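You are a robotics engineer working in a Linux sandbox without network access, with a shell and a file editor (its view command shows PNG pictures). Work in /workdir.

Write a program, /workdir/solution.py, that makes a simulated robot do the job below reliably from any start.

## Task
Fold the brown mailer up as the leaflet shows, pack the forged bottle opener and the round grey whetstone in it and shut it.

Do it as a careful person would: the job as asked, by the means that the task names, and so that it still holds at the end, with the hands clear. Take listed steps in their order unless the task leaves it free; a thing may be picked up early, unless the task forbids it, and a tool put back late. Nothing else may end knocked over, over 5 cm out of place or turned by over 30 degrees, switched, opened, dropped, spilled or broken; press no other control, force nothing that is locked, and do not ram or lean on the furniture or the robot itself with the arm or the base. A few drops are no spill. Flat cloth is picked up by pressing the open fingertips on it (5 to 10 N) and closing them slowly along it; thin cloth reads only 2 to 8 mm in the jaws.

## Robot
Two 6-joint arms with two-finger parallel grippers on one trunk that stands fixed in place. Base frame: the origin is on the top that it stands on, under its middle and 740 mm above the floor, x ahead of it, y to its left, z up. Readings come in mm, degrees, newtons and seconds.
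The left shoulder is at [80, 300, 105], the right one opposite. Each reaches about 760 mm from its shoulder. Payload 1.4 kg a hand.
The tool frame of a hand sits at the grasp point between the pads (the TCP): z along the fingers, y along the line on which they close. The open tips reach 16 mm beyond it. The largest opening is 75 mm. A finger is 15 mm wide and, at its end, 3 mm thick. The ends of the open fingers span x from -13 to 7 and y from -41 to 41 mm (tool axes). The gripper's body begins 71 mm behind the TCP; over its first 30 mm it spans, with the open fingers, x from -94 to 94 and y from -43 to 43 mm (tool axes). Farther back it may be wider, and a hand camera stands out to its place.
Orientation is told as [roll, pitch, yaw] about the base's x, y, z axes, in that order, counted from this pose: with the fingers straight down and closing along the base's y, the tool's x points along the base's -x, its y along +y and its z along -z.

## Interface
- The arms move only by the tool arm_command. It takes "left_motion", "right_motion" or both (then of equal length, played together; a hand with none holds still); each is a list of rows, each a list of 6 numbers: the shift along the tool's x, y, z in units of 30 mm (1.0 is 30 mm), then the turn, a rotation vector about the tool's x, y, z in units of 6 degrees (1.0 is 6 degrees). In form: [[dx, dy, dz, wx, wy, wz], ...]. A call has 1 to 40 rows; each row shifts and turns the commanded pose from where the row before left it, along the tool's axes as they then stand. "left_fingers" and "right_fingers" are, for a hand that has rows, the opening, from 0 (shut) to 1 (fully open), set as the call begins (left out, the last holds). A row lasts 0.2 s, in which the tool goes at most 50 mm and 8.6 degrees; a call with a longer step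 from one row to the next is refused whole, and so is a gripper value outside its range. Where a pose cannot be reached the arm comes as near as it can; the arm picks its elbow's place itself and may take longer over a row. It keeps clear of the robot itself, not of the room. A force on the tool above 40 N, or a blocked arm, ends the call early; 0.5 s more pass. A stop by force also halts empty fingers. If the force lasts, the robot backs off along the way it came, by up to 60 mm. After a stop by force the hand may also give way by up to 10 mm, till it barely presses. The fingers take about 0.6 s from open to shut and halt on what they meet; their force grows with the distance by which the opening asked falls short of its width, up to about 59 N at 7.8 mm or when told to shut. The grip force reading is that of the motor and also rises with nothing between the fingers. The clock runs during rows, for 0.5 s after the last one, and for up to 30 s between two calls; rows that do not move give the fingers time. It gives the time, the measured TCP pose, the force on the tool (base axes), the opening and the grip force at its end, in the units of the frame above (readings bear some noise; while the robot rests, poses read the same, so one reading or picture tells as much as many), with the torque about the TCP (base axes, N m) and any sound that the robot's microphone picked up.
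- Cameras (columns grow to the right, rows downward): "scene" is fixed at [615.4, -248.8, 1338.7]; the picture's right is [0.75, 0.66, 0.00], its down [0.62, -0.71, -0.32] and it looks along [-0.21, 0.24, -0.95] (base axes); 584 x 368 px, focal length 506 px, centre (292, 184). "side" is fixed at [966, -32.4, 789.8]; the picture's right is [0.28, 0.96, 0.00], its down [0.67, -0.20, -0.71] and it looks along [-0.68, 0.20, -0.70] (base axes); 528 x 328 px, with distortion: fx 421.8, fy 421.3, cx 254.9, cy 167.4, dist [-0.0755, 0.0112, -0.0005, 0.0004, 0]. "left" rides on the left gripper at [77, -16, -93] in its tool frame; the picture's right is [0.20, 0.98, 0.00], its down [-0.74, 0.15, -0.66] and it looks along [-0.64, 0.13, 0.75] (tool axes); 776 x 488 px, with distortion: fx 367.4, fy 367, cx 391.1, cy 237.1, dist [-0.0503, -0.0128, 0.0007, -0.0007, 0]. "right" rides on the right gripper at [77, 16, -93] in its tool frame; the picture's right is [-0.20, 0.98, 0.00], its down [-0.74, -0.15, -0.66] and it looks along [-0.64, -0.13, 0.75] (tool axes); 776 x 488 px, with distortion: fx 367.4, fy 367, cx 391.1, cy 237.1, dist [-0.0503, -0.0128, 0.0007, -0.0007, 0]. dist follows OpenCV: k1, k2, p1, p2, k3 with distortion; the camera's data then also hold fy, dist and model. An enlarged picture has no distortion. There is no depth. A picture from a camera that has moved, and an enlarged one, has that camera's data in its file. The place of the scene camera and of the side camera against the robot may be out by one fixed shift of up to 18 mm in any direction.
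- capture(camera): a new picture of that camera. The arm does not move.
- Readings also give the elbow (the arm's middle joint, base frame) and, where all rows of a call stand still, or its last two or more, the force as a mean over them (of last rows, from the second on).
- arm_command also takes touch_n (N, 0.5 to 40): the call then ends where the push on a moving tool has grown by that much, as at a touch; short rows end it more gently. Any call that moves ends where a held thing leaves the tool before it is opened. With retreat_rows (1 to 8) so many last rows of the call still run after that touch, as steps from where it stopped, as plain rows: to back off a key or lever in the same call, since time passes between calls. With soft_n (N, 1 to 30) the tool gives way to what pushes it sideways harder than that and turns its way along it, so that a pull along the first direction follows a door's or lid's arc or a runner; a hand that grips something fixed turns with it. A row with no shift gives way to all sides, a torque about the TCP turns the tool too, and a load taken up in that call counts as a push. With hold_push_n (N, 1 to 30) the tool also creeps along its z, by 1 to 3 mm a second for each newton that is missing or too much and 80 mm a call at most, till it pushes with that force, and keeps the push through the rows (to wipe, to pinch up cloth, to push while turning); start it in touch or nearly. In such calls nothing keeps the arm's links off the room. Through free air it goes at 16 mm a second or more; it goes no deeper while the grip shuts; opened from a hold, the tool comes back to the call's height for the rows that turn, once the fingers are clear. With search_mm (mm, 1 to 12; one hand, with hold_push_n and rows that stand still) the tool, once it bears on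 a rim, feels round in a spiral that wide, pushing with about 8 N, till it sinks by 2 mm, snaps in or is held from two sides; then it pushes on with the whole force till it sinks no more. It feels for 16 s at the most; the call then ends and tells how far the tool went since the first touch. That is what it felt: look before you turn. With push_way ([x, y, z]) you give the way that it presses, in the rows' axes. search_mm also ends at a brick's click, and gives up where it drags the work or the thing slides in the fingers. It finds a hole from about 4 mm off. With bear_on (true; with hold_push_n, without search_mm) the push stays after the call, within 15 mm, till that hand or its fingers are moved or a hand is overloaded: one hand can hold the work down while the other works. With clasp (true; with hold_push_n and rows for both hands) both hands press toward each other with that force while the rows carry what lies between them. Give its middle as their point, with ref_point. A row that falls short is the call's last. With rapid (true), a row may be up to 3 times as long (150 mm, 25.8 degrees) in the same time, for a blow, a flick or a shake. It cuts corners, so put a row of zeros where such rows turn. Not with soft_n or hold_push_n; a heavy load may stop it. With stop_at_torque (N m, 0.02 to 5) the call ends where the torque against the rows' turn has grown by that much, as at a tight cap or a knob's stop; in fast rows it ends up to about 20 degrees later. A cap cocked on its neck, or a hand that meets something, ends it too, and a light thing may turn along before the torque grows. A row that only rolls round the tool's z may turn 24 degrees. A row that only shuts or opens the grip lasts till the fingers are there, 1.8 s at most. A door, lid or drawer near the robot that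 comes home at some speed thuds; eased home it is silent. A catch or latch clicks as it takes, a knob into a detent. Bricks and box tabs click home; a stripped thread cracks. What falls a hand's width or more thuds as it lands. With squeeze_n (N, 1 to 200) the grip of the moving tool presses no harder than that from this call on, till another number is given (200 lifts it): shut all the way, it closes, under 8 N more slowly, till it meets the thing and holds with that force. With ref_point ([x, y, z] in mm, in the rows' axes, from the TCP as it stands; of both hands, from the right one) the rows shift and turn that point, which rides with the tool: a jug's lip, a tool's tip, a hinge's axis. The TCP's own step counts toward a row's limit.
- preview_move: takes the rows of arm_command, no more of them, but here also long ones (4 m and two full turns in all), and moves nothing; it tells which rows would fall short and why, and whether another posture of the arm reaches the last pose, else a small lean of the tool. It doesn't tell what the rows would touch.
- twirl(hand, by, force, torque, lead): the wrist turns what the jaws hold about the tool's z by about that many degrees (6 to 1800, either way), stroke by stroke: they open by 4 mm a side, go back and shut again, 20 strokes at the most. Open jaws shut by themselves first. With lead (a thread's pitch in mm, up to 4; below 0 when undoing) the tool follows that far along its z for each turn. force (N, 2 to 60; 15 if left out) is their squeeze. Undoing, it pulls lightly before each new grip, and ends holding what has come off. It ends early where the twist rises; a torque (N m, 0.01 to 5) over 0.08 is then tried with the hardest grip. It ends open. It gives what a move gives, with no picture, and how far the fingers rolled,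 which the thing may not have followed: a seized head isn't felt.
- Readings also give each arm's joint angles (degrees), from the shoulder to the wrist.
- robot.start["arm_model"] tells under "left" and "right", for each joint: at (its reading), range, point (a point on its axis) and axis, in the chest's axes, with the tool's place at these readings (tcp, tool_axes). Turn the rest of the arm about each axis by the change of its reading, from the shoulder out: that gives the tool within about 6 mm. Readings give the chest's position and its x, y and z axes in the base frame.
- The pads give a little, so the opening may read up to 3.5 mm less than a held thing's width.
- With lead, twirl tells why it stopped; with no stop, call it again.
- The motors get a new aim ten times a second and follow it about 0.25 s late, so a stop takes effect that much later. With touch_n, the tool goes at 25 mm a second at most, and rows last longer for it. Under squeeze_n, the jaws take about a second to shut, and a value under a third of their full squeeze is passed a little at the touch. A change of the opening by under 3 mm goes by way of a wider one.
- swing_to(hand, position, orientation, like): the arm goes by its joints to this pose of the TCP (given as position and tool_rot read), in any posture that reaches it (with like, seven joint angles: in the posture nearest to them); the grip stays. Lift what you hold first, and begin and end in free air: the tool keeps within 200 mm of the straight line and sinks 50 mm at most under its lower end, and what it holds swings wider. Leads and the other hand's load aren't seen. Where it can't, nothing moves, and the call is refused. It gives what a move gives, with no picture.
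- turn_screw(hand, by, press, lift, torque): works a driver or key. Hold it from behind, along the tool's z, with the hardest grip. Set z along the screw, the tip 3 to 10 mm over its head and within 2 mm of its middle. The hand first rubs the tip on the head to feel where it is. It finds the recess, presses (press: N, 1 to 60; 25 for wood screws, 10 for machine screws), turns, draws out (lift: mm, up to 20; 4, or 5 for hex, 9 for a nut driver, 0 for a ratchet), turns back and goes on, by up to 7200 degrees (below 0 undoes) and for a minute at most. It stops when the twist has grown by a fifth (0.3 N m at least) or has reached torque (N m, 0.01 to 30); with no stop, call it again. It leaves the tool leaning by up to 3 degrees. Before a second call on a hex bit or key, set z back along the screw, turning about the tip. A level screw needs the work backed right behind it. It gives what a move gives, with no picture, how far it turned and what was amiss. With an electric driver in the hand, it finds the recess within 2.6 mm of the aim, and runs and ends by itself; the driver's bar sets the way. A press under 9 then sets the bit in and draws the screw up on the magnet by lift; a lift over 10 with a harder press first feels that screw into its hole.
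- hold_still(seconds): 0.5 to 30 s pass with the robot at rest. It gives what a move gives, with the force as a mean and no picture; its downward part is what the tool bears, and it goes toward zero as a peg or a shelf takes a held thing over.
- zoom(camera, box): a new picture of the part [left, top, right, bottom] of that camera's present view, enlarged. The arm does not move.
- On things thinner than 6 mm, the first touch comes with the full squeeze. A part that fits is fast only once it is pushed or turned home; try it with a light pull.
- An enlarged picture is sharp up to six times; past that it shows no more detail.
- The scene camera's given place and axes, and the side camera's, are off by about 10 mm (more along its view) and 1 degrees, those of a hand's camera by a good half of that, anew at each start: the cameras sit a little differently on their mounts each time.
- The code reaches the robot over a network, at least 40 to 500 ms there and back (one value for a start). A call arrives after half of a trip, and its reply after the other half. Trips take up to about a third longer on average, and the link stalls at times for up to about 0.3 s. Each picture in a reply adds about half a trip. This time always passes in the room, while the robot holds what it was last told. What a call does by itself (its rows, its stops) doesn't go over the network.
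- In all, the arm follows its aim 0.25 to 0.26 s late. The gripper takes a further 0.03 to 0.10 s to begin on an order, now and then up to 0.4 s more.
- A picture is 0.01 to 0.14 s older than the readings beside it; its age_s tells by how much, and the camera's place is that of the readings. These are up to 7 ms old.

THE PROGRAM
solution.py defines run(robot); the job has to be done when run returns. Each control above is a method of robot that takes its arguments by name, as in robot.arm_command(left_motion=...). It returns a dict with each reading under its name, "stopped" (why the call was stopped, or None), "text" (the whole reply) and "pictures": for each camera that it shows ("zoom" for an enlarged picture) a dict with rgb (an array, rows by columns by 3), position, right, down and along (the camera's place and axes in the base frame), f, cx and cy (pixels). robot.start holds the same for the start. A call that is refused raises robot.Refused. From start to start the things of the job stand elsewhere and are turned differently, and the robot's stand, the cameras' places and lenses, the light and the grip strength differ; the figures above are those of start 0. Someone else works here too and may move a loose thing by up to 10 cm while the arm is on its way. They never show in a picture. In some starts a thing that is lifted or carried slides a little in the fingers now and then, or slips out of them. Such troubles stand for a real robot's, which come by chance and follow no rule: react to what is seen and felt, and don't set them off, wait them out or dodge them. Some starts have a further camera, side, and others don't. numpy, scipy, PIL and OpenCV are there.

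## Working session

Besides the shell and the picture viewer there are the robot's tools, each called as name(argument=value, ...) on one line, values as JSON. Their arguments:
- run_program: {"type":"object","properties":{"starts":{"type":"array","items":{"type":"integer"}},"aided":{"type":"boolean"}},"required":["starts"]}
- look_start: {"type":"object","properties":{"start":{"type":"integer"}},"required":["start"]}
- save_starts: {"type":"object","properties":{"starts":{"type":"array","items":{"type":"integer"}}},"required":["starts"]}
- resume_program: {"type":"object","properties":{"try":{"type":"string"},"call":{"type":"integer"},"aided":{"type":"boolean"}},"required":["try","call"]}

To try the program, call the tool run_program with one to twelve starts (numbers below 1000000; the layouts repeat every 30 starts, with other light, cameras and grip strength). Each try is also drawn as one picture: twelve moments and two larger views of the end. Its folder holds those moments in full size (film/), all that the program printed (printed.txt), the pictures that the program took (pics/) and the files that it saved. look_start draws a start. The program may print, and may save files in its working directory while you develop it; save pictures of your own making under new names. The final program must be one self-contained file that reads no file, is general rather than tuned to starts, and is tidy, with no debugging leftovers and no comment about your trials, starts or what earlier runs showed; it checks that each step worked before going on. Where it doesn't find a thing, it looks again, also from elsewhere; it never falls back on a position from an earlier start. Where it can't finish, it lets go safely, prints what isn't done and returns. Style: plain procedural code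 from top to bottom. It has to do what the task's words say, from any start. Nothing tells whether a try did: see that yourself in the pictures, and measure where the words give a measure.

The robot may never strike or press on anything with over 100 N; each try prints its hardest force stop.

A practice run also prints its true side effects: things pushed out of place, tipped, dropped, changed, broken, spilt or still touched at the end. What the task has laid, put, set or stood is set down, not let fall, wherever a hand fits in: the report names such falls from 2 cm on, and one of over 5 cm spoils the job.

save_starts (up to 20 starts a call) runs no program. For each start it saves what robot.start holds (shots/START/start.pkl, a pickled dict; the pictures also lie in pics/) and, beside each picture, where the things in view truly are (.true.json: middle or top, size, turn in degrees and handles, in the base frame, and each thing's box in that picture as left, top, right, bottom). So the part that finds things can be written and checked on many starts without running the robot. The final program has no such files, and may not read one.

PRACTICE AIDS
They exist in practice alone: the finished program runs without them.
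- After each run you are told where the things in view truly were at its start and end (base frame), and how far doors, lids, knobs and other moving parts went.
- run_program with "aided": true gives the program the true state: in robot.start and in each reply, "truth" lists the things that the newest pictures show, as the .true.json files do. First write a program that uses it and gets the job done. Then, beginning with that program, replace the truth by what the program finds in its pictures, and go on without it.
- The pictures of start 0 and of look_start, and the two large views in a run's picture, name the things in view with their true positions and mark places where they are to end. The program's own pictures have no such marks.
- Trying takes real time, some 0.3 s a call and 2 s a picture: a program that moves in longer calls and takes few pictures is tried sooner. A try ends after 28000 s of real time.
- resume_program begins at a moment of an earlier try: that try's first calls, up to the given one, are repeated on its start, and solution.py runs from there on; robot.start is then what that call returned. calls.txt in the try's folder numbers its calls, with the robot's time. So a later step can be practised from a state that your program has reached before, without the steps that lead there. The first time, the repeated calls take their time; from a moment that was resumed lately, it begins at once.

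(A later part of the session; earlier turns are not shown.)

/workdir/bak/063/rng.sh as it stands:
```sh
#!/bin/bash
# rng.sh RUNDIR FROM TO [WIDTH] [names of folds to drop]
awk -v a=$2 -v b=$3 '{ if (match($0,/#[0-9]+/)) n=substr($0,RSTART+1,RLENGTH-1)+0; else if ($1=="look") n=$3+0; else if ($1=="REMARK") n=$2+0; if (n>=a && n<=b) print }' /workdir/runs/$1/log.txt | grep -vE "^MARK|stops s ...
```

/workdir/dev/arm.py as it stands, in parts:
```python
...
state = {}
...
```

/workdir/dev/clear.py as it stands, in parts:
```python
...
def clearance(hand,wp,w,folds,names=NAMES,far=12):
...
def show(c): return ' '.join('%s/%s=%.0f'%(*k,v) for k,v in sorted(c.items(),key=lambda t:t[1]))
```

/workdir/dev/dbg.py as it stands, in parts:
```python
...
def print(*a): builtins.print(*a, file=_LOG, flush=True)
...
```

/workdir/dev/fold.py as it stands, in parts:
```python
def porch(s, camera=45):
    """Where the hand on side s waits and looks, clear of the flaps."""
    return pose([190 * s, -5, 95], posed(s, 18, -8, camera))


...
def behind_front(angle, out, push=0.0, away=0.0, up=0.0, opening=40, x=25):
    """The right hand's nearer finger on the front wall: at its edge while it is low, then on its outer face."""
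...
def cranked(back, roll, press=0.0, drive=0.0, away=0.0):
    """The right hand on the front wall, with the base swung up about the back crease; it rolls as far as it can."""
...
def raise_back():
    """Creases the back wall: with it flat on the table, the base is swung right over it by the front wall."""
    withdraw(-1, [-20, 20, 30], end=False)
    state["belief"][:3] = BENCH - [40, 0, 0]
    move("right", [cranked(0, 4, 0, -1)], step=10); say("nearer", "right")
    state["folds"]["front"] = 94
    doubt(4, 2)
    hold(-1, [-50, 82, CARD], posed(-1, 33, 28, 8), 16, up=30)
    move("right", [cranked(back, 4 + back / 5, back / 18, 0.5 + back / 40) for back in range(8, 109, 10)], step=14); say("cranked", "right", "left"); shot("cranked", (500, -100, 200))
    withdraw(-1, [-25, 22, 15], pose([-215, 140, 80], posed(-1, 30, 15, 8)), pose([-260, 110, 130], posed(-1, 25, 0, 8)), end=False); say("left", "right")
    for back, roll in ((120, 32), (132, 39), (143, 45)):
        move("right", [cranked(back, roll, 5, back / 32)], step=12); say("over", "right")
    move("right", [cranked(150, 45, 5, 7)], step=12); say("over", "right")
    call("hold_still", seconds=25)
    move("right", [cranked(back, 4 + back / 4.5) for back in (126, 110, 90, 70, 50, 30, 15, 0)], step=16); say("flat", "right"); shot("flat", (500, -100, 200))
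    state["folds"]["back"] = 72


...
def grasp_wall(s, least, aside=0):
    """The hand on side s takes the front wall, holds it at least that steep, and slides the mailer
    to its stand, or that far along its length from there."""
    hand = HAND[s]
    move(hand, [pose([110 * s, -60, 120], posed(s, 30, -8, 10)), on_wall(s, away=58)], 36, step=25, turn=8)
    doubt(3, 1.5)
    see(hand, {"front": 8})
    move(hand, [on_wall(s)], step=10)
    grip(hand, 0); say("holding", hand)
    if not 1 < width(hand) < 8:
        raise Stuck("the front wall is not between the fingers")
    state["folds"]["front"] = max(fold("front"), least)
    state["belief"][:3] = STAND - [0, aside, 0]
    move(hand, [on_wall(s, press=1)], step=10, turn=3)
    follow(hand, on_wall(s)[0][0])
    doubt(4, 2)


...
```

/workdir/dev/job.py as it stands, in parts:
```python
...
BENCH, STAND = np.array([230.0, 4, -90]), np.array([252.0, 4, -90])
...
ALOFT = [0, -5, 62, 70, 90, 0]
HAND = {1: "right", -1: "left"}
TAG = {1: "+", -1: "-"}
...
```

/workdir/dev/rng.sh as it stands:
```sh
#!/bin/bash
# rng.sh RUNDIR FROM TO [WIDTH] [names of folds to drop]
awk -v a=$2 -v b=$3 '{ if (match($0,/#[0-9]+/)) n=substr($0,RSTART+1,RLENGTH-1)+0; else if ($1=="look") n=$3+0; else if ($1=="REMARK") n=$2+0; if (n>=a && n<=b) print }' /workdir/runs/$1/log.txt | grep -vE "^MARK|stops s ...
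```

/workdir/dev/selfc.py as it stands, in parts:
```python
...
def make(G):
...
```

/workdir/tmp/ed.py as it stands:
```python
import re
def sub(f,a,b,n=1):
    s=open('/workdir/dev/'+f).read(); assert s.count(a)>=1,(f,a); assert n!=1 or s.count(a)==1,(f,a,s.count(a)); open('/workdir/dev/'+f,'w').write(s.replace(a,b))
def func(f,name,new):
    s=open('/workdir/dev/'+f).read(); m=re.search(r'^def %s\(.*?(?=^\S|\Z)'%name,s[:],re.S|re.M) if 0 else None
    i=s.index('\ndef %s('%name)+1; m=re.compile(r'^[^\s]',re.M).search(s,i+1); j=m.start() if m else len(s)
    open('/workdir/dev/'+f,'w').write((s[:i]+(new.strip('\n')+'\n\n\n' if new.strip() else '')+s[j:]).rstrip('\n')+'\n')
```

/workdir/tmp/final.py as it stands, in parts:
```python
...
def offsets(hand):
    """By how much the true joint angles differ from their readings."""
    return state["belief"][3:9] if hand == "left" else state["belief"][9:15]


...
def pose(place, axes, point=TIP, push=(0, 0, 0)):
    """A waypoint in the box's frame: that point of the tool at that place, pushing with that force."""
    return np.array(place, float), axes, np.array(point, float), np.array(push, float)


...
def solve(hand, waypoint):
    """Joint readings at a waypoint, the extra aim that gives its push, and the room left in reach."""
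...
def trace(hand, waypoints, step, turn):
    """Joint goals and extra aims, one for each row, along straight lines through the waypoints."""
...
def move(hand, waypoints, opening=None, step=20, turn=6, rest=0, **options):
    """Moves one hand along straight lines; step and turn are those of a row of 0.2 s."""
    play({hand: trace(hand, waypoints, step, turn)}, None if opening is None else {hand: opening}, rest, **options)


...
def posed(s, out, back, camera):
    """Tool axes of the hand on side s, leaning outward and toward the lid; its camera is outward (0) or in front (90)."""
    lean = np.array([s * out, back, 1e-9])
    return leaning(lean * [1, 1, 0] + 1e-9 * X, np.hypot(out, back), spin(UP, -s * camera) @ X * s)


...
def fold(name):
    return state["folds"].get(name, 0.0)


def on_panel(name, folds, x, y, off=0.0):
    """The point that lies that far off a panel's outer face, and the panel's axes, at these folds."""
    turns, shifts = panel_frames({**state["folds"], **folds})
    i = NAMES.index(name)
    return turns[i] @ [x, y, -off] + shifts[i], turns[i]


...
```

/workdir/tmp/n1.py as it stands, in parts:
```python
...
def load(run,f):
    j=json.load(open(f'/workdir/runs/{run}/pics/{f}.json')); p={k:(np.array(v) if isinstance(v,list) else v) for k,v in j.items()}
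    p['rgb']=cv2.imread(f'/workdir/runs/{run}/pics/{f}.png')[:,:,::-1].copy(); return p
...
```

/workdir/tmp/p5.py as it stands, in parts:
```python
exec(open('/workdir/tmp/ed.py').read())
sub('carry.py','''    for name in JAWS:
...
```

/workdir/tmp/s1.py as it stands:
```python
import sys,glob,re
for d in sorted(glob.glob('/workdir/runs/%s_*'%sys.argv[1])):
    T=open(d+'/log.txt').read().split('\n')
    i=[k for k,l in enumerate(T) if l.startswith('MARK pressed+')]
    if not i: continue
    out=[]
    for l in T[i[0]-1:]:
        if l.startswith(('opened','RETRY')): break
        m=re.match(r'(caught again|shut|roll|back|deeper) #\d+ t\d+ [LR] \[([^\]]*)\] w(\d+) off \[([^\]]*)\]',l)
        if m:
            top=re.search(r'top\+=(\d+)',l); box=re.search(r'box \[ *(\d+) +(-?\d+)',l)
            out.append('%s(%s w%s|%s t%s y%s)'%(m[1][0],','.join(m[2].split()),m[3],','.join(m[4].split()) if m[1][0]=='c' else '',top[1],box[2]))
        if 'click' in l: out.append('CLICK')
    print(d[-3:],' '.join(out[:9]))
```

```bash
cd /workdir; for d in runs/070_* runs/068_*; do r=$(basename $d); echo -n "$r: "; dev/rng.sh $r 0 3000 260 | grep -A1 -E "DONE raise the front" | tr '\n' ' ' | cut -c1-140; echo; dev/rng.sh $r 0 3000 260 | grep REMARK | cut -c1-200 | head -4; done
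```

```text
070_start120: DONE raise the front and back walls #143 | [233 3 -87]  look left 145 340 0.69 [235.4 12.3 -86.9]  

 REMARK 204 ['stopped in row 2 (right hand): the held thing left the tool; the commanded pose is now the measured one']
 REMARK 210 ['heard: click, click']
 REMARK 251 ['heard: click, click']
070_start121: DONE raise the front and back walls #161 | [241 4 -89]  look left 163 380 0.71 [230.6 5.3 -88.7]  

 REMARK 227 ['heard: click, click']
 REMARK 262 ['stopped in row 3 (left hand): the held thing left the tool; the commanded pose is now the measured one']
 REMARK 269 ['heard: click, click']
 REMARK 328 ['stopped in row 7 (left hand): the force on the tool passed its limit at 40 N (the readings are from after the stop); the commanded pose is now the measured one']
070_start123: DONE raise the front and back walls #152 | [238 -1 -87]   look left 154 308 0.62 [237.7 8.4 -86.1]  

 REMARK 218 ['heard: click, click']
 REMARK 260 ['heard: click, click']
 REMARK 431 ['stopped in row 2 (right hand): the held thing left the tool; the commanded pose is now the measured one']
 REMARK 435 ['stopped in row 2 (right hand): the held thing left the tool; the commanded pose is now the measured one']
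070_start125: DONE raise the front and back walls #152 | [230 12 -86]   look left 154 431 0.68 [234.1 3.9 -87.7]  

 REMARK 171 ["left hand out of reach, approached as far as the arm can: row 11 (row 11: the arm would meet the robot's body; short by 18.0 mm and 0.0 degrees)"]
 REMARK 178 ["left hand out of reach, approached as far as the arm can: row 1 (row 1: the arm would meet the robot's body; short by 10.0 mm and 1.0 degrees)"]
 REMARK 179 ["left hand out of reach, approached as far as the arm can: row 2 (row 2: the arm would meet the robot's body; short by 3.0 mm and 2.0 degrees)"]
 REMARK 235 ['heard: click, click']
070_start128: DONE raise the front and back walls #132 | [233 3 -88]  look left 134 410 0.77 [230.4 1.9 -88.7]  

 REMARK 83 ['stopped in row 3 (right hand): the force on the tool passed its limit at 40 N (the readings are from after the stop); the commanded pose is now the measured one']
 REMARK 199 ['heard: click, click']
 REMARK 240 ['heard: click, click']
070_start130: DONE raise the front and back walls #152 | [228 5 -88]  look left 154 430 0.71 [231.2 2.4 -89.6]  

 REMARK 213 ['stopped in row 3 (right hand): the held thing left the tool; the commanded pose is now the measured one']
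 REMARK 220 ['heard: click, click']
 REMARK 261 ['heard: click, click']
070_start132: DONE raise the front and back walls #152 | [234 8 -86]   look left 154 389 0.72 [236.8 4.3 -87.3]  

070_start133: DONE raise the front and back walls #155 | [237 7 -87]  look left 157 383 0.73 [232.6 8.2 -87.8]  

 REMARK 221 ['heard: click, click']
 REMARK 262 ['heard: click, click']
070_start136: DONE raise the front and back walls #202 | [220 2 -87]   look left 204 403 0.72 [228.9 5.1 -86.8]  

 REMARK 54 ['stopped in row 2 (right hand): the held thing left the tool; the commanded pose is now the measured one']
 REMARK 221 ["left hand out of reach, approached as far as the arm can: row 11 (row 11: the arm would meet the robot's body; short by 20.0 mm and 0.0 degrees)"]
 REMARK 228 ["left hand out of reach, approached as far as the arm can: row 1 (row 1: the arm would meet the robot's body; short by 14.0 mm and 1.0 degrees)"]
 REMARK 229 ["left hand out of reach, approached as far as the arm can: row 4 (row 4: the arm would meet the robot's body; short by 9.0 mm and 7.0 degrees)"]
070_start138: DONE raise the front and back walls #143 | [234 8 -86]   look left 145 404 0.69 [232.1 5.9 -86.5]  

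 REMARK 162 ["left hand out of reach, approached as far as the arm can: row 11 (row 11: the arm would meet the robot's body; short by 4.0 mm and 0.0 degrees)"]
 REMARK 210 ['heard: click, click']
 REMARK 251 ['heard: click, click']
070_start69: DONE raise the front and back walls #157 | [243 3 -88]   look left 159 426 0.81 [233.7 2.2 -88.7]  

 REMARK 224 ['heard: click, click']
 REMARK 265 ['heard: click, click']
070_start97: DONE raise the front and back walls #250 | [234 4 -88]  look left 252 444 0.77 [232.8 5.7 -88.1]  

 REMARK 316 ['heard: click, click']
 REMARK 357 ['heard: click, click']
 REMARK 389 ['stopped in row 1 (left hand): the held thing left the tool; the commanded pose is now the measured one']
 REMARK 439 ['stopped in row 7 (left hand): the force on the tool passed its limit at 40 N (the readings are from after the stop); the commanded pose is now the measured one']
068_start101: DONE raise the front and back walls #147 | [236 -2 -89]   look left 149 403 0.75 [234.1 4. -87.4]  

 REMARK 211 ['heard: click, click']
 REMARK 252 ['heard: click, click']
 REMARK 422 ['stopped in row 2 (right hand): the held thing left the tool; the commanded pose is now the measured one']
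068_start104: DONE raise the front and back walls #273 | [228 0 -91]   look left 275 385 0.72 [230.5 1.9 -89.9]  

 REMARK 336 ['heard: click, click']
 REMARK 377 ['heard: click, click']
068_start107: DONE raise the front and back walls #133 | [226 3 -87]   look left 135 440 0.77 [228.7 -2.1 -88.9]  

 REMARK 197 ['heard: click, click']
 REMARK 238 ['heard: click, click']
 REMARK 408 ['stopped in row 2 (right hand): the held thing left the tool; the commanded pose is now the measured one']
068_start112: DONE raise the front and back walls #147 | [232 3 -87]   look left 149 449 0.70 [236.5 5.4 -86.3]  

 REMARK 211 ['heard: click, click']
 REMARK 246 ['stopped in row 3 (left hand): the held thing left the tool; the commanded pose is now the measured one']
 REMARK 254 ['heard: click, click']
068_start115: 
 REMARK 30 ['stopped in row 4 (left hand): the force on the tool passed its limit at 40 N (the readings are from after the stop); the commanded pose is now the measured one']
 REMARK 31 ['stopped in row 5 (left hand): the force on the tool passed its limit at 40 N (the readings are from after the stop); the commanded pose is now the measured one']
 REMARK 101 ['stopped in row 17 (right hand): the force on the tool passed its limit at 40 N (the readings are from after the stop); the commanded pose is now the measured one']
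 REMARK 133 ['the left forearm leant on something, up to 22 N', 'stopped in row 13 (left hand): the arm was blocked; the commanded pose is now the measured one']
068_start119: DONE raise the front and back walls #130 | [237 6 -87]  look left 132 401 0.71 [231.3 1.9 -88.7]  

 REMARK 102 ['stopped in row 2 (left hand): the force on the tool passed its limit at 40 N (the readings are from after the stop); the commanded pose is now the measured one']
 REMARK 194 ['heard: click, click']
 REMARK 235 ['heard: click, click']
068_start94: DONE raise the front and back walls #177 | [234 6 -88]   look left 179 510 0.81 [230. 2.1 -88.3]  

068_start96: 
 REMARK 38 ['stopped in row 28 (left hand): the force on the tool passed its limit at 40 N (the readings are from after the stop); the commanded pose is now the measured one']
 REMARK 61 ['stopped in row 5 (right hand): the force on the tool passed its limit at 40 N (the readings are from after the stop); the commanded pose is now the measured one']
 REMARK 62 ['stopped in row 4 (right hand): the force on the tool passed its limit at 40 N (the readings are from after the stop); the commanded pose is now the measured one']
 REMARK 79 ['stopped in row 7 (right hand): the force on the tool passed its limit at 40 N (the readings are from after the stop); the commanded pose is now the measured one']
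068_start97: DONE raise the front and back walls #208 | [227 5 -89]   look left 210 410 0.72 [228. 5.2 -88.9]  

 REMARK 132 ['stopped in row 1 (left hand): the force on the tool passed its limit at 40 N (the readings are from after the stop); the commanded pose is now the measured one']
 REMARK 148 ['stopped in row 22 (right hand): the force on the tool passed its limit at 40 N (the readings are from after the stop); the commanded pose is now the measured one']
 REMARK 227 ["left hand out of reach, approached as far as the arm can: row 11 (row 11: the arm would meet the robot's body; short by 6.0 mm and 0.0 degrees)"]
 REMARK 273 ['heard: click, click']
068_start99: DONE raise the front and back walls #129 | [242 3 -89]  look left 131 394 0.77 [233.1 2.2 -89.3]  

 REMARK 194 ['heard: click, click']
 REMARK 235 ['heard: click, click']
 REMARK 405 ['stopped in row 2 (right hand): the held thing left the tool; the commanded pose is now the measured one']
```

```bash
cd /workdir; cat dev/sim.py | head -70; cat dev/clear.py
```

```text
"""My own rough replica (measured sizes, guessed card law) for checking motions: sim.py [x y yaw] [fold=deg ...]"""
import sys,os,time,pickle,numpy as np,cv2,mujoco
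from scipy.spatial.transform import Rotation as Ro
from scipy.spatial import ConvexHull
os.chdir('/workdir/tmp'); G={}
exec(compile(open(os.environ.get('SOL','/workdir/solution.py')).read(),'solution','exec'),G)
PANELS,NAMES,SIDE,FINGER,forward,inverse=[G[k] for k in('PANELS','NAMES','SIDE','FINGER','forward','inverse')]
sys.path.insert(0,'/workdir/dev'); import selfc; MARGIN=selfc.make(G)
R0=np.diag([-1.,1,-1]); MU=float(os.environ.get('MU',1.2)); KC=float(os.environ.get('KC',.7)); MT=float(os.environ.get('MT',.33))
def f(v): return ' '.join('%.6g'%x for x in np.ravel(v))
def bx(x0,x1,y0,y1,z0,z1): return np.array([(x,y,z) for x in(x0,x1) for y in(y0,y1) for z in(z0,z1)],float)
def cyl(a,b,r,n=10):
    a,b=np.array(a,float),np.array(b,float); d=(b-a)/np.linalg.norm(b-a); u=np.cross(d,[.3,.5,.8]); u/=np.linalg.norm(u); v=np.cross(d,u)
    return np.array([p+r*(np.cos(t)*u+np.sin(t)*v) for p in(a,b) for t in np.arange(n)*2*np.pi/n])
GEO={}; assets=[]
def geom(name,P,col,extra=''):
    GEO[name]=(P,col); assets.append(f'<mesh name="{name}" vertex="{f(P/1000)}"/>'); return f'<geom name="{name}" type="mesh" mesh="{name}" {extra}/>'
def inert(m,p=(0,0,0),i=1e-3): return f'<inertial mass="{m}" pos="{f(p)}" diaginertia="{i} {i} {i}"/>'
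def arm(h):
    s=SIDE[h]; c=(90,90,100) if s>0 else (110,90,70); E=f'contype="{2 if s>0 else 4}" conaffinity="{13 if s>0 else 11}" priority="1" friction="{MU} .005 .0001"'
    fl=np.radians([.33,.75,.5,.33,.5,.5])*[80,80,80,10,10,10]; dm=[5,5,5,1,1,1]
    J=lambda i,ax:f'<joint name="{h}{i}" axis="{f(ax)}" damping="{dm[i]}" frictionloss="{fl[i]}" armature="{.03 if i<3 else .005}" solreffriction=".004 1" solimpfriction=".99 .999 .001"/>'
    fo=252.24*np.array([-np.sin(np.radians(13.76)),0,np.cos(np.radians(13.76))]); fing=''
    for sd in(-1,1):
        S=G['finger_points'](0,sd); gs=''.join(geom(f'{h} finger{sd} {i}',np.r_[S[i],S[i+1]],c,E) for i in range(len(S)-1))+geom(f'{h} finger{sd} root',bx(-85,10,0,sd*26,-71,-57),c,E)
        fing+=f'<body name="{h}f{sd}" gravcomp="1">{inert(.07,i=1e-4)}<joint name="{h}f{sd}" type="slide" axis="0 {sd} 0" range="0 .0375" damping="30" armature=".3" solreflimit=".004 1"/>{gs}</body>'
    hand=geom(h+' rail',bx(-94,10,-43,43,-92,-71),c,E)+geom(h+' motor',cyl((-44,0,-90),(-44,0,-195),30),c,E)+geom(h+' camera',bx(70,104,-16*s-17,-16*s+17,-122,-86),c,E)+geom(h+' stalk',cyl((-20,0,-122),(80,-16*s,-112),9,6),c,E)
    return f'''<body gravcomp="1" pos="{f([.06,.3*s,.105])}">{inert(.5)}{J(0,(0,0,-s))}{geom(h+' base',cyl((0,0,-100),(0,0,35),50),c,'contype="0" conaffinity="9"')}
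<body gravcomp="1" pos=".02 0 0">{inert(1.4,(0,0,.13),.01)}{J(1,(0,1,0))}{geom(h+' upper',cyl((0,0,0),(0,0,290),40),(200,200,200),E)}
<body gravcomp="1" pos="0 0 .264">{inert(1,fo/2000,.006)}{J(2,(0,1,0))}{geom(h+' fore',cyl((-50,0,0),fo*1.1,33),(200,200,200),E)}
<body gravcomp="1" pos="{f(fo/1000)}">{inert(.45,(0,0,.05))}{J(3,(0,1,0))}{geom(h+' wrist',cyl((0,0,-20),(0,0,74),36),c,E)}{geom(h+' wrist motor',cyl((-100,0,74),(30,0,74),30),c,E)}
<body gravcomp="1" pos="0 0 .074">{inert(.35)}{J(4,(-s,0,0))}
<body gravcomp="1">{inert(.1)}{J(5,(0,0,-s))}<body name="{h}" gravcomp="1" pos=".0441 0 .1659">{inert(.6,(-.03,0,-.1))}{hand}{fing}</body></body></body></body></body></body></body>'''
def panel(n,origin):
    par,(px,py),(dx,dy),out=PANELS[n]; o=np.array([px,py,1.5]) if par else np.array([0,0,1.5]); out=np.array(out,float)
    P=np.array([(x,y,z) for x,y in out for z in(0,3)])-o; a=ConvexHull(out).volume
    j=f'<joint name="{n}" axis="{dy} {-dx} 0" stiffness="{KC*hl(n)/1000}" damping="{.06*KC*hl(n)/1000}" armature="2e-5" frictionloss="{.12*hl(n)/1000}" range="{-5 if n=="lid" else -12} {175 if n[-4:-1] in ("ear","ing") or n=="tuck" else 140}" solreffriction=".004 1" solimpfriction=".99 .999 .001" solreflimit=".004 1"/>' if par else '<freejoint name="box"/>'
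    col=(215,165,110) if n[:3] in('bas','lid','out') else (225,140,90) if 'ear' in n or 'wing' in n else (195,170,120)
    if not par: j+='<geom name="sole" type="box" size=".0983 .054 .0016" mass="1e-4" contype="0" conaffinity="8"/>'
    return f'<body name="{n}" pos="{f((o-origin)/1000)}">{j}{geom(n,P,col,f"""mass="{a*8e-7}" contype="1" conaffinity="15" """)}'+''.join(panel(k,o) for k in NAMES if PANELS[k][0]==n)+'</body>'
def hl(n): return {'fro':190,'bac':190,'lid':175,'tuc':165,'out':105,'top':99,'inn':98,'win':92}[n[:3]] if 'ear' not in n else 53
THINGS=[('opener',bx(-66,66,-9,9,-8.5,8.5),(50,50,50)),('stone',cyl((0,0,-8.5),(0,0,8.5),27.5,14),(170,170,170))]
body=arm('left')+arm('right')+panel('base',np.zeros(3))+''.join(f'<body name="{n}" pos="{-.3} {.2*i-.1} .009"><freejoint name="{n}"/><geom type="box" size="{".066 .009 .0085" if i==0 else ".019 .019 .0085"}" mass=".001" contype="0" conaffinity="8"/>{geom(n,P,c,"""mass=".1" contype="0" conaffinity="23" """)}</body>' for i,(n,P,c) in enumerate(THINGS))
post=geom('post',cyl((10,0,4),(10,0,25),55),(60,60,90),'contype="8" conaffinity="7"')+geom('pole',cyl((10,0,25),(10,0,700),16),(60,60,90),'contype="8" conaffinity="7"')
act=''.join(f'<position name="{h}{i}" joint="{h}{i}" kp="{80 if i<3 else 10}"/>' for h in SIDE for i in range(6))+''.join(f'<position name="{h}f" joint="{h}f1" kp="30000" forcerange="-100 100"/>' for h in SIDE)
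ex=''.join(f'<exclude body1="{a}" body2="{b}"/>' for t in'+-' for a,b in(('outer'+t,'inner'+t),('base','inner'+t)))
m=mujoco.MjModel.from_xml_string(f'''<mujoco><option timestep=".002" integrator="implicitfast" cone="elliptic" impratio="10"/><default><geom friction="{MT} .005 .0001" solref=".004 1" solimp=".95 .99 .001"/></default>
<asset>{''.join(assets)}</asset><worldbody><geom name="table" type="plane" size="2 2 .1" contype="8" conaffinity="7"/>{post}{body}</worldbody><contact>{ex}</contact>
<equality>{''.join(f'<joint joint1="{h}f1" joint2="{h}f-1" solref=".004 1" solimp=".99 .999 .001"/>' for h in SIDE)}</equality><actuator>{act}</actuator></mujoco>''')
d=mujoco.MjData(m); QA={h:[m.joint(f'{h}{i}').qposadr[0] for i in range(6)] for h in SIDE}; HI=[m.joint(n).qposadr[0] for n in NAMES[1:]]
FACES={}
for n,(P,c) in GEO.items():
    H=ConvexHull(P); F={}
    for s_,e in zip(H.simplices,H.equations): F.setdefault(tuple(np.round(e,3)),set()).update(s_)
    FACES[n]=[(np.array(e[:3]),list(i)) for e,i in F.items()]
def render(eye,at,size=(400,280),span=420,label=''):
    eye,at=np.array(eye,float),np.array(at,float); a=at-eye; D=np.linalg.norm(a); a/=D; r=np.cross(a,[0,0,1]); r/=np.linalg.norm(r); M=np.stack([r,np.cross(a,r),a]); W,H=size; fo=W*D/span
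    im=np.full((H,W,3),235,np.uint8); Z=np.zeros((H,W))
    for n,(P,c) in GEO.items():
        b=m.geom(n).bodyid[0]; R=d.xmat[b].reshape(3,3); Q=(P@R.T+d.xpos[b]*1000-eye)@M.T
        if Q[:,2].min()<50: continue
        U=Q[:,:2]/Q[:,2:]*fo+[W/2,H/2]
        for nn,i in FACES[n]:
            N=M@R@nn; k=N@Q[i[0]]
            if k>=0: continue
            x0,y0=np.maximum(U[i].min(0).astype(int)-1,0); x1,y1=np.minimum(U[i].max(0).astype(int)+2,[W,H])
            if x1<=x0 or y1<=y0: continue
            mk=np.zeros((y1-y0,x1-x0),np.uint8); hull=cv2.convexHull(np.round((U[i]-[x0,y0])*16).astype(np.int32)); cv2.fillConvexPoly(mk,hull,1,8,4); cv2.polylines(mk,[hull],True,2,1,8,4)
            iz=np.minimum((N[0]*(np.arange(x0,x1)-W/2)[None]/fo+N[1]*(np.arange(y0,y1)-H/2)[:,None]/fo+N[2])/k,1/Q[i,2].min())
            ok=(mk>0)&(iz>Z[y0:y1,x0:x1]); Z[y0:y1,x0:x1][ok]=iz[ok]; sh=.65+.35*abs((R@nn)@[.3,.4,.87])
"""clearance between the hand and the panels"""
exec(''.join(open(f'/workdir/dev/{p}.py').read() for p in('model','fit','arm','see','job')))
np.set_printoptions(precision=1,suppress=True,linewidth=220)
state['folds']={}; state['belief']=np.r_[BENCH,np.zeros(12)]
def _box(x0,x1,y0,y1,z0,z1,d=5):
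    g=np.stack(np.meshgrid(*[np.linspace(a,b,max(int((b-a)/d)+1,2)) for a,b in((x0,x1),(y0,y1),(z0,z1))]),-1).reshape(-1,3)
    return g[np.any(np.isclose(g,[x0,y0,z0])|np.isclose(g,[x1,y1,z1]),1)]
_C={}
def hand_points(hand,w):
    if (hand,w) in _C: return _C[hand,w]
    F=np.array(FINGER+[(-71,-85,10,0,26)],float); P={}; s=SIDE[hand]
    for sd in(-1,1):
        pts=[]
        for z in np.r_[np.arange(16,-20,-2.),np.arange(-20,-72,-4.)]:
            x0,x1,y0,y1=[np.interp(-z,-F[:,0],F[:,k]) for k in(1,2,3,4)]; q=_box(x0,x1,y0,y1,z,z,2.5 if z>-20 else 4); q=np.unique(q,axis=0)
            q=q[np.isclose(q[:,0],x0)|np.isclose(q[:,0],x1)|np.isclose(q[:,1],y0)|np.isclose(q[:,1],y1)]; q[:,1]=sd*(q[:,1]+w/2); pts.append(q)
        P['f%+d'%sd]=np.vstack(pts)
    P['rail']=_box(-94,10,-43,43,-92,-71); P['motor']=_box(-72,-16,-28,28,-195,-92,7); P['cam']=np.r_[_box(70,104,-16*s-17,-16*s+17,-122,-86),_box(-20,70,-8*s-10,-8*s+10,-126,-108,7)]
    _C[hand,w]=P; return P
def pdist(name,q):
    a=np.array(PANELS[name][3],float); e=np.roll(a,-1,0)-a; d=q[:,None,:2]-a; t=np.clip(np.sum(d*e,-1)/np.sum(e*e,1),0,1)
    r=np.linalg.norm(d-t[...,None]*e,axis=-1).min(1)*~inside(name,q[:,:2]); return np.hypot(r,np.maximum(abs(q[:,2]-1.5)-1.5,0))
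def clearance(hand,wp,w,folds,names=NAMES,far=12):
    place,axes,point,_=wp; T,S=panel_frames(folds); out={}
    for k,P in hand_points(hand,w).items():
        Q=(P-point)@axes.T+place
        if Q[:,2].min()<far: out[k,'table']=Q[:,2].min()
        for n in names:
            i=NAMES.index(n); q=(Q-S[i])@T[i]; q=q[abs(q[:,2]-1.5)<far]
            if len(q):
                d=pdist(n,q).min()
                if d<far: out[k,n]=d
    return out
def show(c): return ' '.join('%s/%s=%.0f'%(*k,v) for k,v in sorted(c.items(),key=lambda t:t[1]))
```

```bash
cd /workdir; cat > tmp/m1.py <<'E'
import sys,pickle,numpy as np
sys.path.insert(0,'/workdir/dev'); import selfc
exec(open('/workdir/dev/clear.py').read())
def say(*a): pass
shot=fine=mark=say
exec(open('/workdir/dev/fold.py').read())
M=selfc.make(globals())
for run,n in (('070_start136',220),('070_start125',170),('070_start138',161),('070_start120',161),('070_start133',173)):
    L=pickle.load(open(f'/workdir/runs/{run}/log.pkl','rb'))
    S=[l for l in L if l[0]==n][0][3]; state.update(S)
    s=-1; hand='left'; sy=-1; wall='front'; name='front ear-'
    stance=[(42, -13, 110), (44, -13, 110), (46, -13, 110), (48, -13, 112), (48, -13, 115)]
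    def behind(angle, off=3.0, push=0.0, shift=(0, 0, 0)):
        place, panel = on_panel(name, {name: angle}, s * 129, sy * 74.5, off)
        axes = posed(s, *[np.interp(angle, (0, 35, 70, 105, 140), values) for values in zip(*stance)])
        return pose(place + np.array(shift) * [s, 1, 1], axes, push=push * panel[:, 2])
    plan=trace(hand,[pose([195 * s, sy * 45, 70], behind(0)[1]), behind(0, 18, 0, (42, 0, 26)),behind(0,16),behind(0)],25,8)
    print(run,state['belief'][:3],offsets('left'))
    print('  ',[ (round(M(q,state['goal']['right'])[0]),) [0] for q,_ in plan], M(plan[8][0],state['goal']['right'])[1], behind(0, 18, 0, (42, 0, 26))[0])
E
python3 tmp/m1.py
```

```text
070_start136 [226.5   2.8 -87.2] [-0.   0.4  0.6 -2.3  1.3 -1.5]
   [25, 23, 22, 23, 25, 26, 25, 13, 3, -2, 2, 10, 7, 19] left fingB/left link1 [-171.   -75.3   46.1]
070_start125 [233.4   1.5 -87.5] [ 1.8 -0.3  0.5 -3.4  1.4  3.5]
   [27, 22, 18, 17, 17, 19, 19, 18, 10, 4, 5, 15, 13, 26] left fingB/left link1 [-171.   -76.2   44.8]
070_start138 [231.1   1.4 -86.2] [ 0.4  0.   1.1 -1.3  0.2  0.2]
   [28, 24, 22, 22, 23, 25, 23, 18, 7, 2, 4, 18, 16, 27] left fingB/left link1 [-171.   -73.5   48.1]
070_start120 [234.1   5.8 -86.1] [-1.2  0.6  0.5 -0.2  0.4  1.1]
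   [26, 22, 19, 18, 19, 20, 18, 17, 11, 4, 6, 13, 13, 24] left fingB/left link1 [-171.   -76.7   44.1]
070_start133 [230.    4.9 -88. ] [ 0.8  0.2  0.9 -1.2  0.5 -1. ]
   [29, 26, 24, 23, 24, 25, 24, 22, 13, 5, 5, 19, 18, 29] left fingB/left link1 [-171.   -75.3   46. ]
```

```bash
cd /workdir; cat > tmp/m2.py <<'E'
import sys,pickle,numpy as np
sys.path.insert(0,'/workdir/dev'); import selfc
exec(open('/workdir/dev/clear.py').read())
def say(*a): pass
shot=fine=mark=say
exec(open('/workdir/dev/fold.py').read())
M=selfc.make(globals())
L=pickle.load(open(f'/workdir/runs/070_start136/log.pkl','rb'))
S=[l for l in L if l[0]==220][0][3]; state.update(S)
for bx,yaw in ((226,-87),(238,-87),(226,-93),(238,-93)):
  for s in (-1,1):
    state['belief'][:]=0; state['belief'][:3]=bx,3,yaw
    hand=HAND[s]
    for wall in ('front','back'):
      sy=1 if wall=='back' else -1; name=wall+' ear'+TAG[s]
      state['folds']={'front':70,'back':73}
      stance = {"front": [(42, -13, 110), (44, -13, 110), (46, -13, 110), (48, -13, 112), (48, -13, 115)],
              "back": [(60, 0, 80), (58, -10, 95), (54, -18, 112), (50, -25, 125), (45, -28, 133)]}[wall]
      def behind(angle, off=3.0, push=0.0, shift=(0, 0, 0)):
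        place, panel = on_panel(name, {name: angle}, s * 129, sy * 74.5, off)
        axes = posed(s, *[np.interp(angle, (0, 35, 70, 105, 140), values) for values in zip(*stance)])
        return pose(place + np.array(shift) * [s, 1, 1], axes, push=push * panel[:, 2])
      def mg(wp):
        q,e,room=solve(hand,wp); qs=(q,np.array(ALOFT,float)) if s<0 else (np.array(ALOFT,float),q)
        return '%.0f/%.0f'%(M(*qs)[0],room)
      print(bx,yaw,hand,wall,'pre',mg(pose([195*s,sy*45,70],behind(0)[1])),[mg(behind(0,18,0,sh)) for sh in ((42,0,26),(30,0,34),(24,0,40),(20,0,30))],mg(behind(0,16)),[mg(behind(a)) for a in (0,30,60,90,120,142)],'out',mg(behind(60,14,0,(30,0,25))))
      if bx==226 and yaw==-87:
        for sh in ((42,0,26),(30,0,34),(24,0,40)):
          print('      ',sh,behind(0,18,0,sh)[0],show(clearance(hand,behind(0,18,0,sh),0,state['folds'],far=16)))
E
python3 tmp/m2.py; grep -n "ear" dev/model.py | head
```

```text
226 -87 left front pre 6/24 ['4/13', '7/14', '8/15', '11/12'] 5/5 ['18/7', '31/9', '45/10', '55/10', '60/9', '59/8'] out 33/17
       (42, 0, 26) [-171.   -78.3   41.5] 
       (30, 0, 34) [-159.   -78.3   49.5] 
       (24, 0, 40) [-153.   -78.3   55.5] 
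226 -87 left back pre 40/25 ['71/28', '73/28', '75/28', '74/28'] 79/28 ['67/28', '47/25', '56/15', '66/8', '56/6', '61/7'] out 38/23
       (42, 0, 26) [-171.    77.6   42.8] 
       (30, 0, 34) [-159.    77.6   50.8] 
       (24, 0, 40) [-153.    77.6   56.8] 
226 -87 right front pre 22/29 ['12/17', '20/17', '20/18', '27/16'] 27/8 ['38/11', '44/14', '56/15', '70/15', '79/14', '75/12'] out 36/22
       (42, 0, 26) [171.  -78.3  41.5] 
       (30, 0, 34) [159.  -78.3  49.5] 
       (24, 0, 40) [153.  -78.3  55.5] 
226 -87 right back pre 69/22 ['101/29', '103/28', '104/28', '104/28'] 106/28 ['93/28', '68/31', '67/23', '87/15', '80/12', '83/12'] out 55/31
       (42, 0, 26) [171.   77.6  42.8] 
       (30, 0, 34) [159.   77.6  50.8] 
       (24, 0, 40) [153.   77.6  56.8] 
238 -87 left front pre 17/25 ['12/14', '14/15', '14/15', '21/13'] 16/6 ['27/8', '41/10', '56/12', '65/12', '70/11', '69/9'] out 38/18
238 -87 left back pre 52/26 ['83/28', '85/28', '87/28', '86/28'] 90/28 ['78/28', '57/28', '63/18', '75/11', '66/8', '70/9'] out 46/25
238 -87 right front pre 29/30 ['15/18', '28/19', '29/19', '33/17'] 36/10 ['42/13', '48/16', '60/18', '74/18', '88/16', '86/14'] out 40/23
238 -87 right back pre 81/22 ['113/28', '115/28', '116/28', '116/28'] 117/28 ['105/28', '78/31', '76/25', '93/17', '90/14', '93/15'] out 65/32
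226 -93 left front pre 18/28 ['7/17', '18/18', '17/19', '24/16'] 26/9 ['33/11', '40/14', '51/16', '65/16', '77/14', '73/12'] out 31/22
226 -93 left back pre 69/20 ['100/29', '102/28', '104/28', '103/28'] 104/28 ['92/28', '65/30', '63/23', '82/15', '79/11', '82/12'] out 52/31
226 -93 right front pre 7/24 ['4/12', '10/13', '12/14', '14/12'] 6/4 ['19/7', '33/9', '47/10', '58/10', '63/9', '62/8'] out 35/16
226 -93 right back pre 41/27 ['72/28', '74/28', '76/28', '75/28'] 81/29 ['69/29', '51/24', '61/15', '65/8', '57/6', '63/8'] out 41/23
238 -93 left front pre 26/30 ['11/19', '24/19', '27/20', '29/17'] 31/10 ['37/13', '44/16', '55/18', '69/18', '83/16', '83/14'] out 36/24
238 -93 left back pre 81/20 ['112/29', '114/28', '116/28', '115/28'] 116/28 ['103/28', '76/30', '72/26', '89/17', '90/14', '92/14'] out 63/32
238 -93 right front pre 19/25 ['15/13', '17/14', '18/15', '24/13'] 17/6 ['29/8', '43/10', '58/12', '68/12', '72/11', '71/10'] out 42/17
238 -93 right back pre 52/28 ['84/28', '86/28', '87/28', '87/28'] 92/29 ['80/29', '60/27', '68/17', '75/10', '67/9', '72/10'] out 49/25
41:            ("front ear", "front", 95.2, [(x, -y) for x, y in reversed(EAR)]),
42:            ("back ear", "back", 95.2, EAR),
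```

```bash
cd /workdir; cat > tmp/m3.py <<'E'
import sys,pickle,numpy as np
sys.path.insert(0,'/workdir/dev'); import selfc
from itertools import product
exec(open('/workdir/dev/clear.py').read())
def say(*a): pass
shot=fine=mark=say
exec(open('/workdir/dev/fold.py').read())
M=selfc.make(globals())
for bx,yaw in ((230,-90),(242,-90),(252,-90),(252,-92)):
    state['belief'][:]=0; state['belief'][:3]=bx,4,yaw; state['folds']={'front':80,'back':72}
    def mg(hand,wp):
        q,e,room=solve(hand,wp); qs=(q,np.array(ALOFT,float)) if hand=='left' else (np.array(ALOFT,float),q)
        return '%.0f/%.0f'%(M(*qs)[0],room)
    print(bx,yaw,'cr',mg('right',cranked(0,-10,0,-1)),mg('right',cranked(0,-12,away=65)),'floor',mg('left',pose([-54,22,3],posed(-1,34,0,0))),mg('left',pose([-54,22,93],posed(-1,34,0,0))),
      'front',[mg('right',behind_front(a,34,2.8,x=16)) for a in (45,70,90,110,130,142)],mg('right',behind_front(45,34,0,12,40,x=16)),
      'hold',[mg(HAND[-s],pose([-12*s,0,z],posed(-s,32,-4,0))) for s in (1,-1) for z in (3,93)], 'porch',[mg(HAND[s],porch(s)) for s in (1,-1)])
E
python3 tmp/m3.py; dev/rng.sh 070_start136 186 202 170; dev/rng.sh 070_start120 126 143 170
```

```text
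230 -90 cr 56/21 37/23 floor 121/40 127/43 front ['51/35', '76/39', '92/39', '105/40', '112/39', '114/39'] 57/42 hold ['112/42', '136/48', '116/43', '141/49'] porch ['41/27', '39/26']
242 -90 cr 66/22 46/24 floor 132/42 137/43 front ['61/36', '86/39', '102/40', '114/41', '121/41', '123/40'] 68/43 hold ['122/43', '144/48', '126/45', '149/48'] porch ['50/27', '48/27']
252 -90 cr 74/23 54/25 floor 142/44 145/42 front ['70/36', '95/40', '110/41', '122/42', '129/42', '132/41'] 78/43 hold ['131/45', '150/48', '134/46', '156/48'] porch ['57/28', '55/27']
252 -92 cr 71/23 49/24 floor 148/45 151/41 front ['72/37', '96/41', '107/41', '119/42', '126/42', '128/41'] 79/44 hold ['135/45', '153/47', '131/46', '153/49'] porch ['51/28', '62/27']
over #186 R [24 159 86] w3 off [-1 -7 9] | [281 2 -91] 37.0 140 back=138 
flat #188 R [19 -54 41] w3 off [-6 -3 8] | [186 10 -90] 5.0 4 front=89 back=71
 look left 191 519 0.68 [225.2 6.9 -89.1] back=71(0) lid=0(2)
free #194 | [218 3 -88] front=43 back=71
 look right 195 539 0.59 [227. 5.4 -88.6] front=44(1) back=71(1)
free #195 | [218 3 -88] front=43 back=71
over #197 R [14 -7 33] w40 off [-2 -9 -3] | [220 2 -87] front=134 back=71
 look right 200 404 0.55 [227.9 6.1 -88.5] front=81(0)
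front #200 R [8 -61 87] w40 off [1 -5 -1] | [220 2 -87] front=80 back=71
DONE raise the front and back walls #202 | [220 2 -87] 
over #126 R [25 158 93] w2 off [0 -1 6] | [293 -4 -94] 38.0 137 back=136 
over #127 R [25 163 89] w2 off [0 -3 12] | [295 -4 -94] 37.0 140 back=138 outer+=-3
flat #129 R [17 -50 42] w3 off [-8 0 9] | [199 9 -92] 5.0 4 back=70 front=90 
 look left 132 447 0.72 [231. 10. -90.6] back=71(0) lid=-0(2)
free #135 | [228 5 -90] back=70 front=43
 look right 136 516 0.53 [234.2 8.5 -89.8] front=44(1) back=70(1)
free #136 | [228 5 -90] back=70 front=43
over #138 R [15 -5 34] w40 off [-1 -6 -2] | [233 3 -87] back=71 front=132
 look right 141 342 0.47 [234.9 9.6 -89.7] front=82(1)
front #141 R [5 -59 90] w40 off [0 -1 1] | [233 3 -87] back=71 front=78
DONE raise the front and back walls #143 | [233 3 -87]
```

```bash
cd /workdir; cat > tmp/edit1.py <<'E'
exec(open('/workdir/tmp/ed.py').read())
sub('fold.py','''    state["belief"][:3] = BENCH
    move("right", [cranked(0, -10, 0, -1)], step=10)''','''    state["belief"][:3] = STAND
    move("right", [cranked(0, -10, 0, -1)], step=10)''')
E
python3 tmp/edit1.py; python3 tmp/s1.py 070; dev/rng.sh 070_start132 200 240 210 "outer-|inner-|top-"
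```

```text
120 c(-100,-4,46 w23|-5,-4,0 t84 y44) s(93,-4,56 w15| t76 y45) r(96,-3,50 w9| t64 y46) b(96,-6,47 w10| t69 y46) b(96,-6,46 w11| t76 y46) CLICK b(96,-8,46 w13| t80 y47)
121 c(-98,-3,48 w23|-3,-3,2 t81 y40) s(93,-1,54 w16| t75 y41) r(95,0,51 w10| t62 y41) r(95,0,49 w9| t60 y41) b(94,-3,46 w11| t72 y41) CLICK b(95,-4,46 w13| t80 y42)
123 c(-100,-1,45 w23|-5,-1,-1 t84 y53) s(94,-3,52 w14| t71 y54) r(95,-3,51 w10| t61 y55) b(95,-7,47 w10| t66 y55) b(95,-7,46 w12| t74 y55) CLICK b(94,-10,46 w13| t80 y56)
125 c(-98,0,49 w23|-2,0,3 t85 y46) s(94,-2,51 w15| t72 y47) r(96,-1,48 w9| t61 y47) b(96,-4,43 w11| t67 y48) b(96,-6,42 w12| t76 y48) CLICK b(95,-8,43 w14| t81 y49)
128 c(-98,-4,46 w23|-3,-4,0 t83 y47) s(93,-7,45 w19| t94 y48) r(96,-7,46 w10| t68 y49) r(96,-6,46 w8| t61 y49) b(95,-9,44 w10| t70 y49) b(96,-9,43 w12| t78 y49) CLICK b(95,-10,43 w12| t80 y49)
130 c(-104,-3,45 w22|-8,-3,-1 t85 y53) s(94,-3,52 w16| t79 y53) r(97,-3,51 w10| t64 y53) r(96,-3,49 w8| t60 y53) b(96,-6,47 w10| t72 y53) b(97,-7,46 w12| t78 y53) CLICK b(96,-10,46 w13| t85 y54)
132 c(-103,-7,41 w24|-8,-7,-5 t77 y45) s(95,0,51 w12| t68 y48) r(93,1,52 w10| t60 y48) r(93,2,51 w8| t59 y48) b(93,-1,46 w11| t66 y49) b(92,-3,46 w12| t67 y50) b(84,-3,45 w13| t66 y59) b(83,-2,45 w13| t66 y60) d(95,-2,43 w28| t63 y41)
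133 c(-104,-5,44 w23|-9,-5,-3 t89 y43) s(93,1,54 w15| t74 y43) r(94,3,51 w10| t62 y44) r(93,2,50 w9| t60 y44) b(93,-1,46 w11| t73 y44) CLICK b(93,-2,46 w12| t80 y45)
138 c(-100,-1,45 w22|-5,-1,-1 t84 y34) s(95,-1,51 w15| t74 y35) r(96,-1,51 w10| t61 y35) r(96,-1,48 w8| t60 y35) b(96,-4,45 w11| t71 y35) b(96,-5,44 w12| t78 y35) CLICK b(96,-7,43 w14| t80 y36)
t69 c(-96,-1,49 w23|-1,-1,3 t82 y33) s(94,-4,55 w17| t80 y34) r(96,-4,51 w10| t63 y35) r(96,-4,50 w9| t60 y35) b(96,-7,47 w11| t71 y35) b(95,-9,46 w13| t78 y36) CLICK b(95,-11,46 w14| t80 y36)
t97 c(-102,-3,46 w22|-7,-3,-1 t88 y47) s(93,-4,53 w16| t78 y48) r(96,-4,50 w10| t68 y48) r(96,-4,50 w8| t61 y48) b(96,-7,46 w11| t73 y48) CLICK b(96,-8,45 w12| t80 y48)
 look left 202 552 0.65 [254.8 39.5 -90.4] front=82(0) back=73(0) front ear-=83(1) back ear-=78(1)
 look left 204 293 0.42 [255.7 38. -90.6] front=81(1) back=73(1) front ear-=82(1) back ear-=79(1)
landed #205 L [-104 4 56] w52 off [-3 0 0] | [253 45 -88] fe-=83 be-=77 front=82 inner+=34 be+=97 top+=67 outer+=89 fe+=89
eased #206 L [-104 4 56] w52 off [-3 0 0] R [83 2 76] w48 off [1 2 2] | [253 45 -88] fe-=83 be-=77 inner+=23 be+=88 top+=52 outer+=86 fe+=89
pressed #207 L [-105 -4 50] w38 off [-6 -5 -1] | [253 45 -88] fe-=86 be-=76 inner+=23 be+=89 top+=52 outer+=86 fe+=89
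pressed #208 L [-103 -5 43] w25 off [-8 -5 -4] | [254 45 -89] fe-=91 be-=83 wing+=-3 inner+=23 be+=89 top+=52 outer+=85 fe+=88
caught again #209 L [-103 -7 41] w24 off [-8 -7 -5] R [80 0 53] w48 off [-1 3 1] | [254 45 -89] fe-=93 be-=84 inner+=32 be+=89 top+=77 outer+=84 fe+=88
pinch #210 R [80 1 51] w39 off [-6 4 4] | [254 45 -89] fe-=93 be-=85 inner+=44 be+=89 top+=75 outer+=85 fe+=88
pinch #211 R [85 1 48] w35 off [-3 5 4] | [255 46 -90] fe-=95 be-=86 inner+=56 be+=89 top+=74 outer+=86 fe+=89
pinch #212 R [90 0 45] w30 off [0 5 2] | [254 46 -90] fe-=95 be-=86 inner+=60 be+=89 top+=84 outer+=89 fe+=89
pinch #213 R [95 -3 44] w27 off [3 3 1] | [253 46 -90] fe-=96 be-=86 inner+=70 be+=89 top+=86 outer+=89 fe+=91
shut #214 R [95 0 51] w12 off [0 3 5] | [254 48 -90] 4.0 2 fe-=100 be-=90 inner+=112 be+=90 top+=68 outer+=90 fe+=90
roll #215 R [93 1 52] w10 off [-1 4 6] | [255 48 -90] 4.0 2 fe-=100 be-=90 inner+=120 be+=90 top+=60 outer+=90 fe+=90
roll #216 R [93 2 51] w8 off [-1 5 4] | [256 48 -89] 3.0 1 fe-=99 be-=89 inner+=120 be+=90 top+=59 outer+=90 fe+=90
back #217 R [93 -1 46] w11 off [0 -3 -5] | [255 49 -90] fe-=100 be-=90 inner+=114 be+=90 top+=66 outer+=90 fe+=90
back #218 R [92 -3 46] w12 off [-1 -5 -5] | [254 50 -91] fe-=102 be-=91 inner+=113 be+=90 top+=67 outer+=90 fe+=90
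back #219 R [84 -3 45] w13 off [-9 -5 -5] | [256 59 -91] fe-=117 be-=77 front=83 inner+=114 be+=90 top+=66 outer+=90 fe+=90
back #220 R [83 -2 45] w13 off [-10 -4 -5] | [256 60 -91] fe-=119 be-=77 front=83 inner+=114 be+=90 top+=66 outer+=90 fe+=90
deeper #222 R [95 -2 43] w28 off [4 1 2] | [254 41 -89] fe-=86 be-=77 front=82 inner+=92 be+=89 top+=63 outer+=88 fe+=89
shut #223 R [96 -3 41] w13 off [4 0 0] | [254 46 -89] fe-=93 be-=77 inner+=113 be+=90 top+=67 outer+=90 fe+=90
roll #224 R [87 0 47] w9 off [-5 3 6] | [254 54 -89] 4.0 2 fe-=107 be-=77 inner+=120 be+=90 top+=60 outer+=90 fe+=90
back #225 R [81 -2 42] w10 off [-6 -2 -5] | [255 61 -90] fe-=116 be-=77 front=82 inner+=117 be+=90 top+=63 outer+=90 fe+=90
back #226 R [76 -2 42] w10 off [-11 -2 -5] | [256 66 -90] fe-=125 be-=77 front=82 inner+=113 be+=90 top+=66 outer+=90 fe+=90
back #227 R [72 -2 42] w12 off [-15 -2 -5] | [257 71 -91] fe-=132 be-=77 front=82 inner+=108 be+=90 top+=72 outer+=90 fe+=90
back #228 R [72 -3 42] w13 off [-15 -3 -5] | [257 72 -92] fe-=133 be-=77 front=82 inner+=104 be+=90 top+=77 outer+=90 fe+=90
deeper #230 R [90 -5 41] w28 off [4 -2 0] | [253 59 -88] fe-=108 be-=77 inner+=105 be+=89 top+=74 outer+=90 fe+=89
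shut #231 R [90 -9 34] w14 off [4 -6 -7] | [253 53 -88] fe-=100 be-=69 front=82 inner+=107 be+=90 top+=73 outer+=90 fe+=90
roll #232 R [86 -5 42] w8 off [0 -2 1] | [254 55 -88] 5.0 2 fe-=106 be-=69 front=82 inner+=120 be+=90 top+=60 outer+=90 fe+=90
back #233 R [81 -9 37] w9 off [-5 -4 -5] | [254 60 -89] 3.0 1 fe-=112 be-=69 front=82 inner+=118 be+=90 top+=62 outer+=90 fe+=90
back #234 R [76 -11 38] w10 off [-10 -6 -4] | [254 66 -90] 4.0 1 fe-=121 be-=69 front=82 inner+=115 be+=90 top+=65 outer+=90 fe+=90
back #235 R [70 -11 39] w11 off [-16 -6 -3] | [255 72 -90] 4.0 2 fe-=130 be-=69 front=82 back=82 inner+=112 be+=90 top+=68 outer+=90 fe+=90
back #236 R [67 -11 39] w13 off [-19 -6 -3] | [257 76 -91] 4.0 2 fe-=136 be-=69 front=82 back=82 inner+=106 be+=90 top+=74 outer+=90 fe+=90
opened #237 R [89 -6 44] w26 off [3 -1 2] | [255 62 -85] fe-=109 be-=69 front=82 inner+=106 be+=89 top+=73 outer+=90 fe+=89
Trouble: the side wall's tabs did not click.
RETRY #237 | [255 62 -85] fe-=109 be-=69 front=82 inner+=106 be+=89 top+=73 outer+=90 fe+=89
 again scene [242.2 60.4 -86.6] 0.61490923
```

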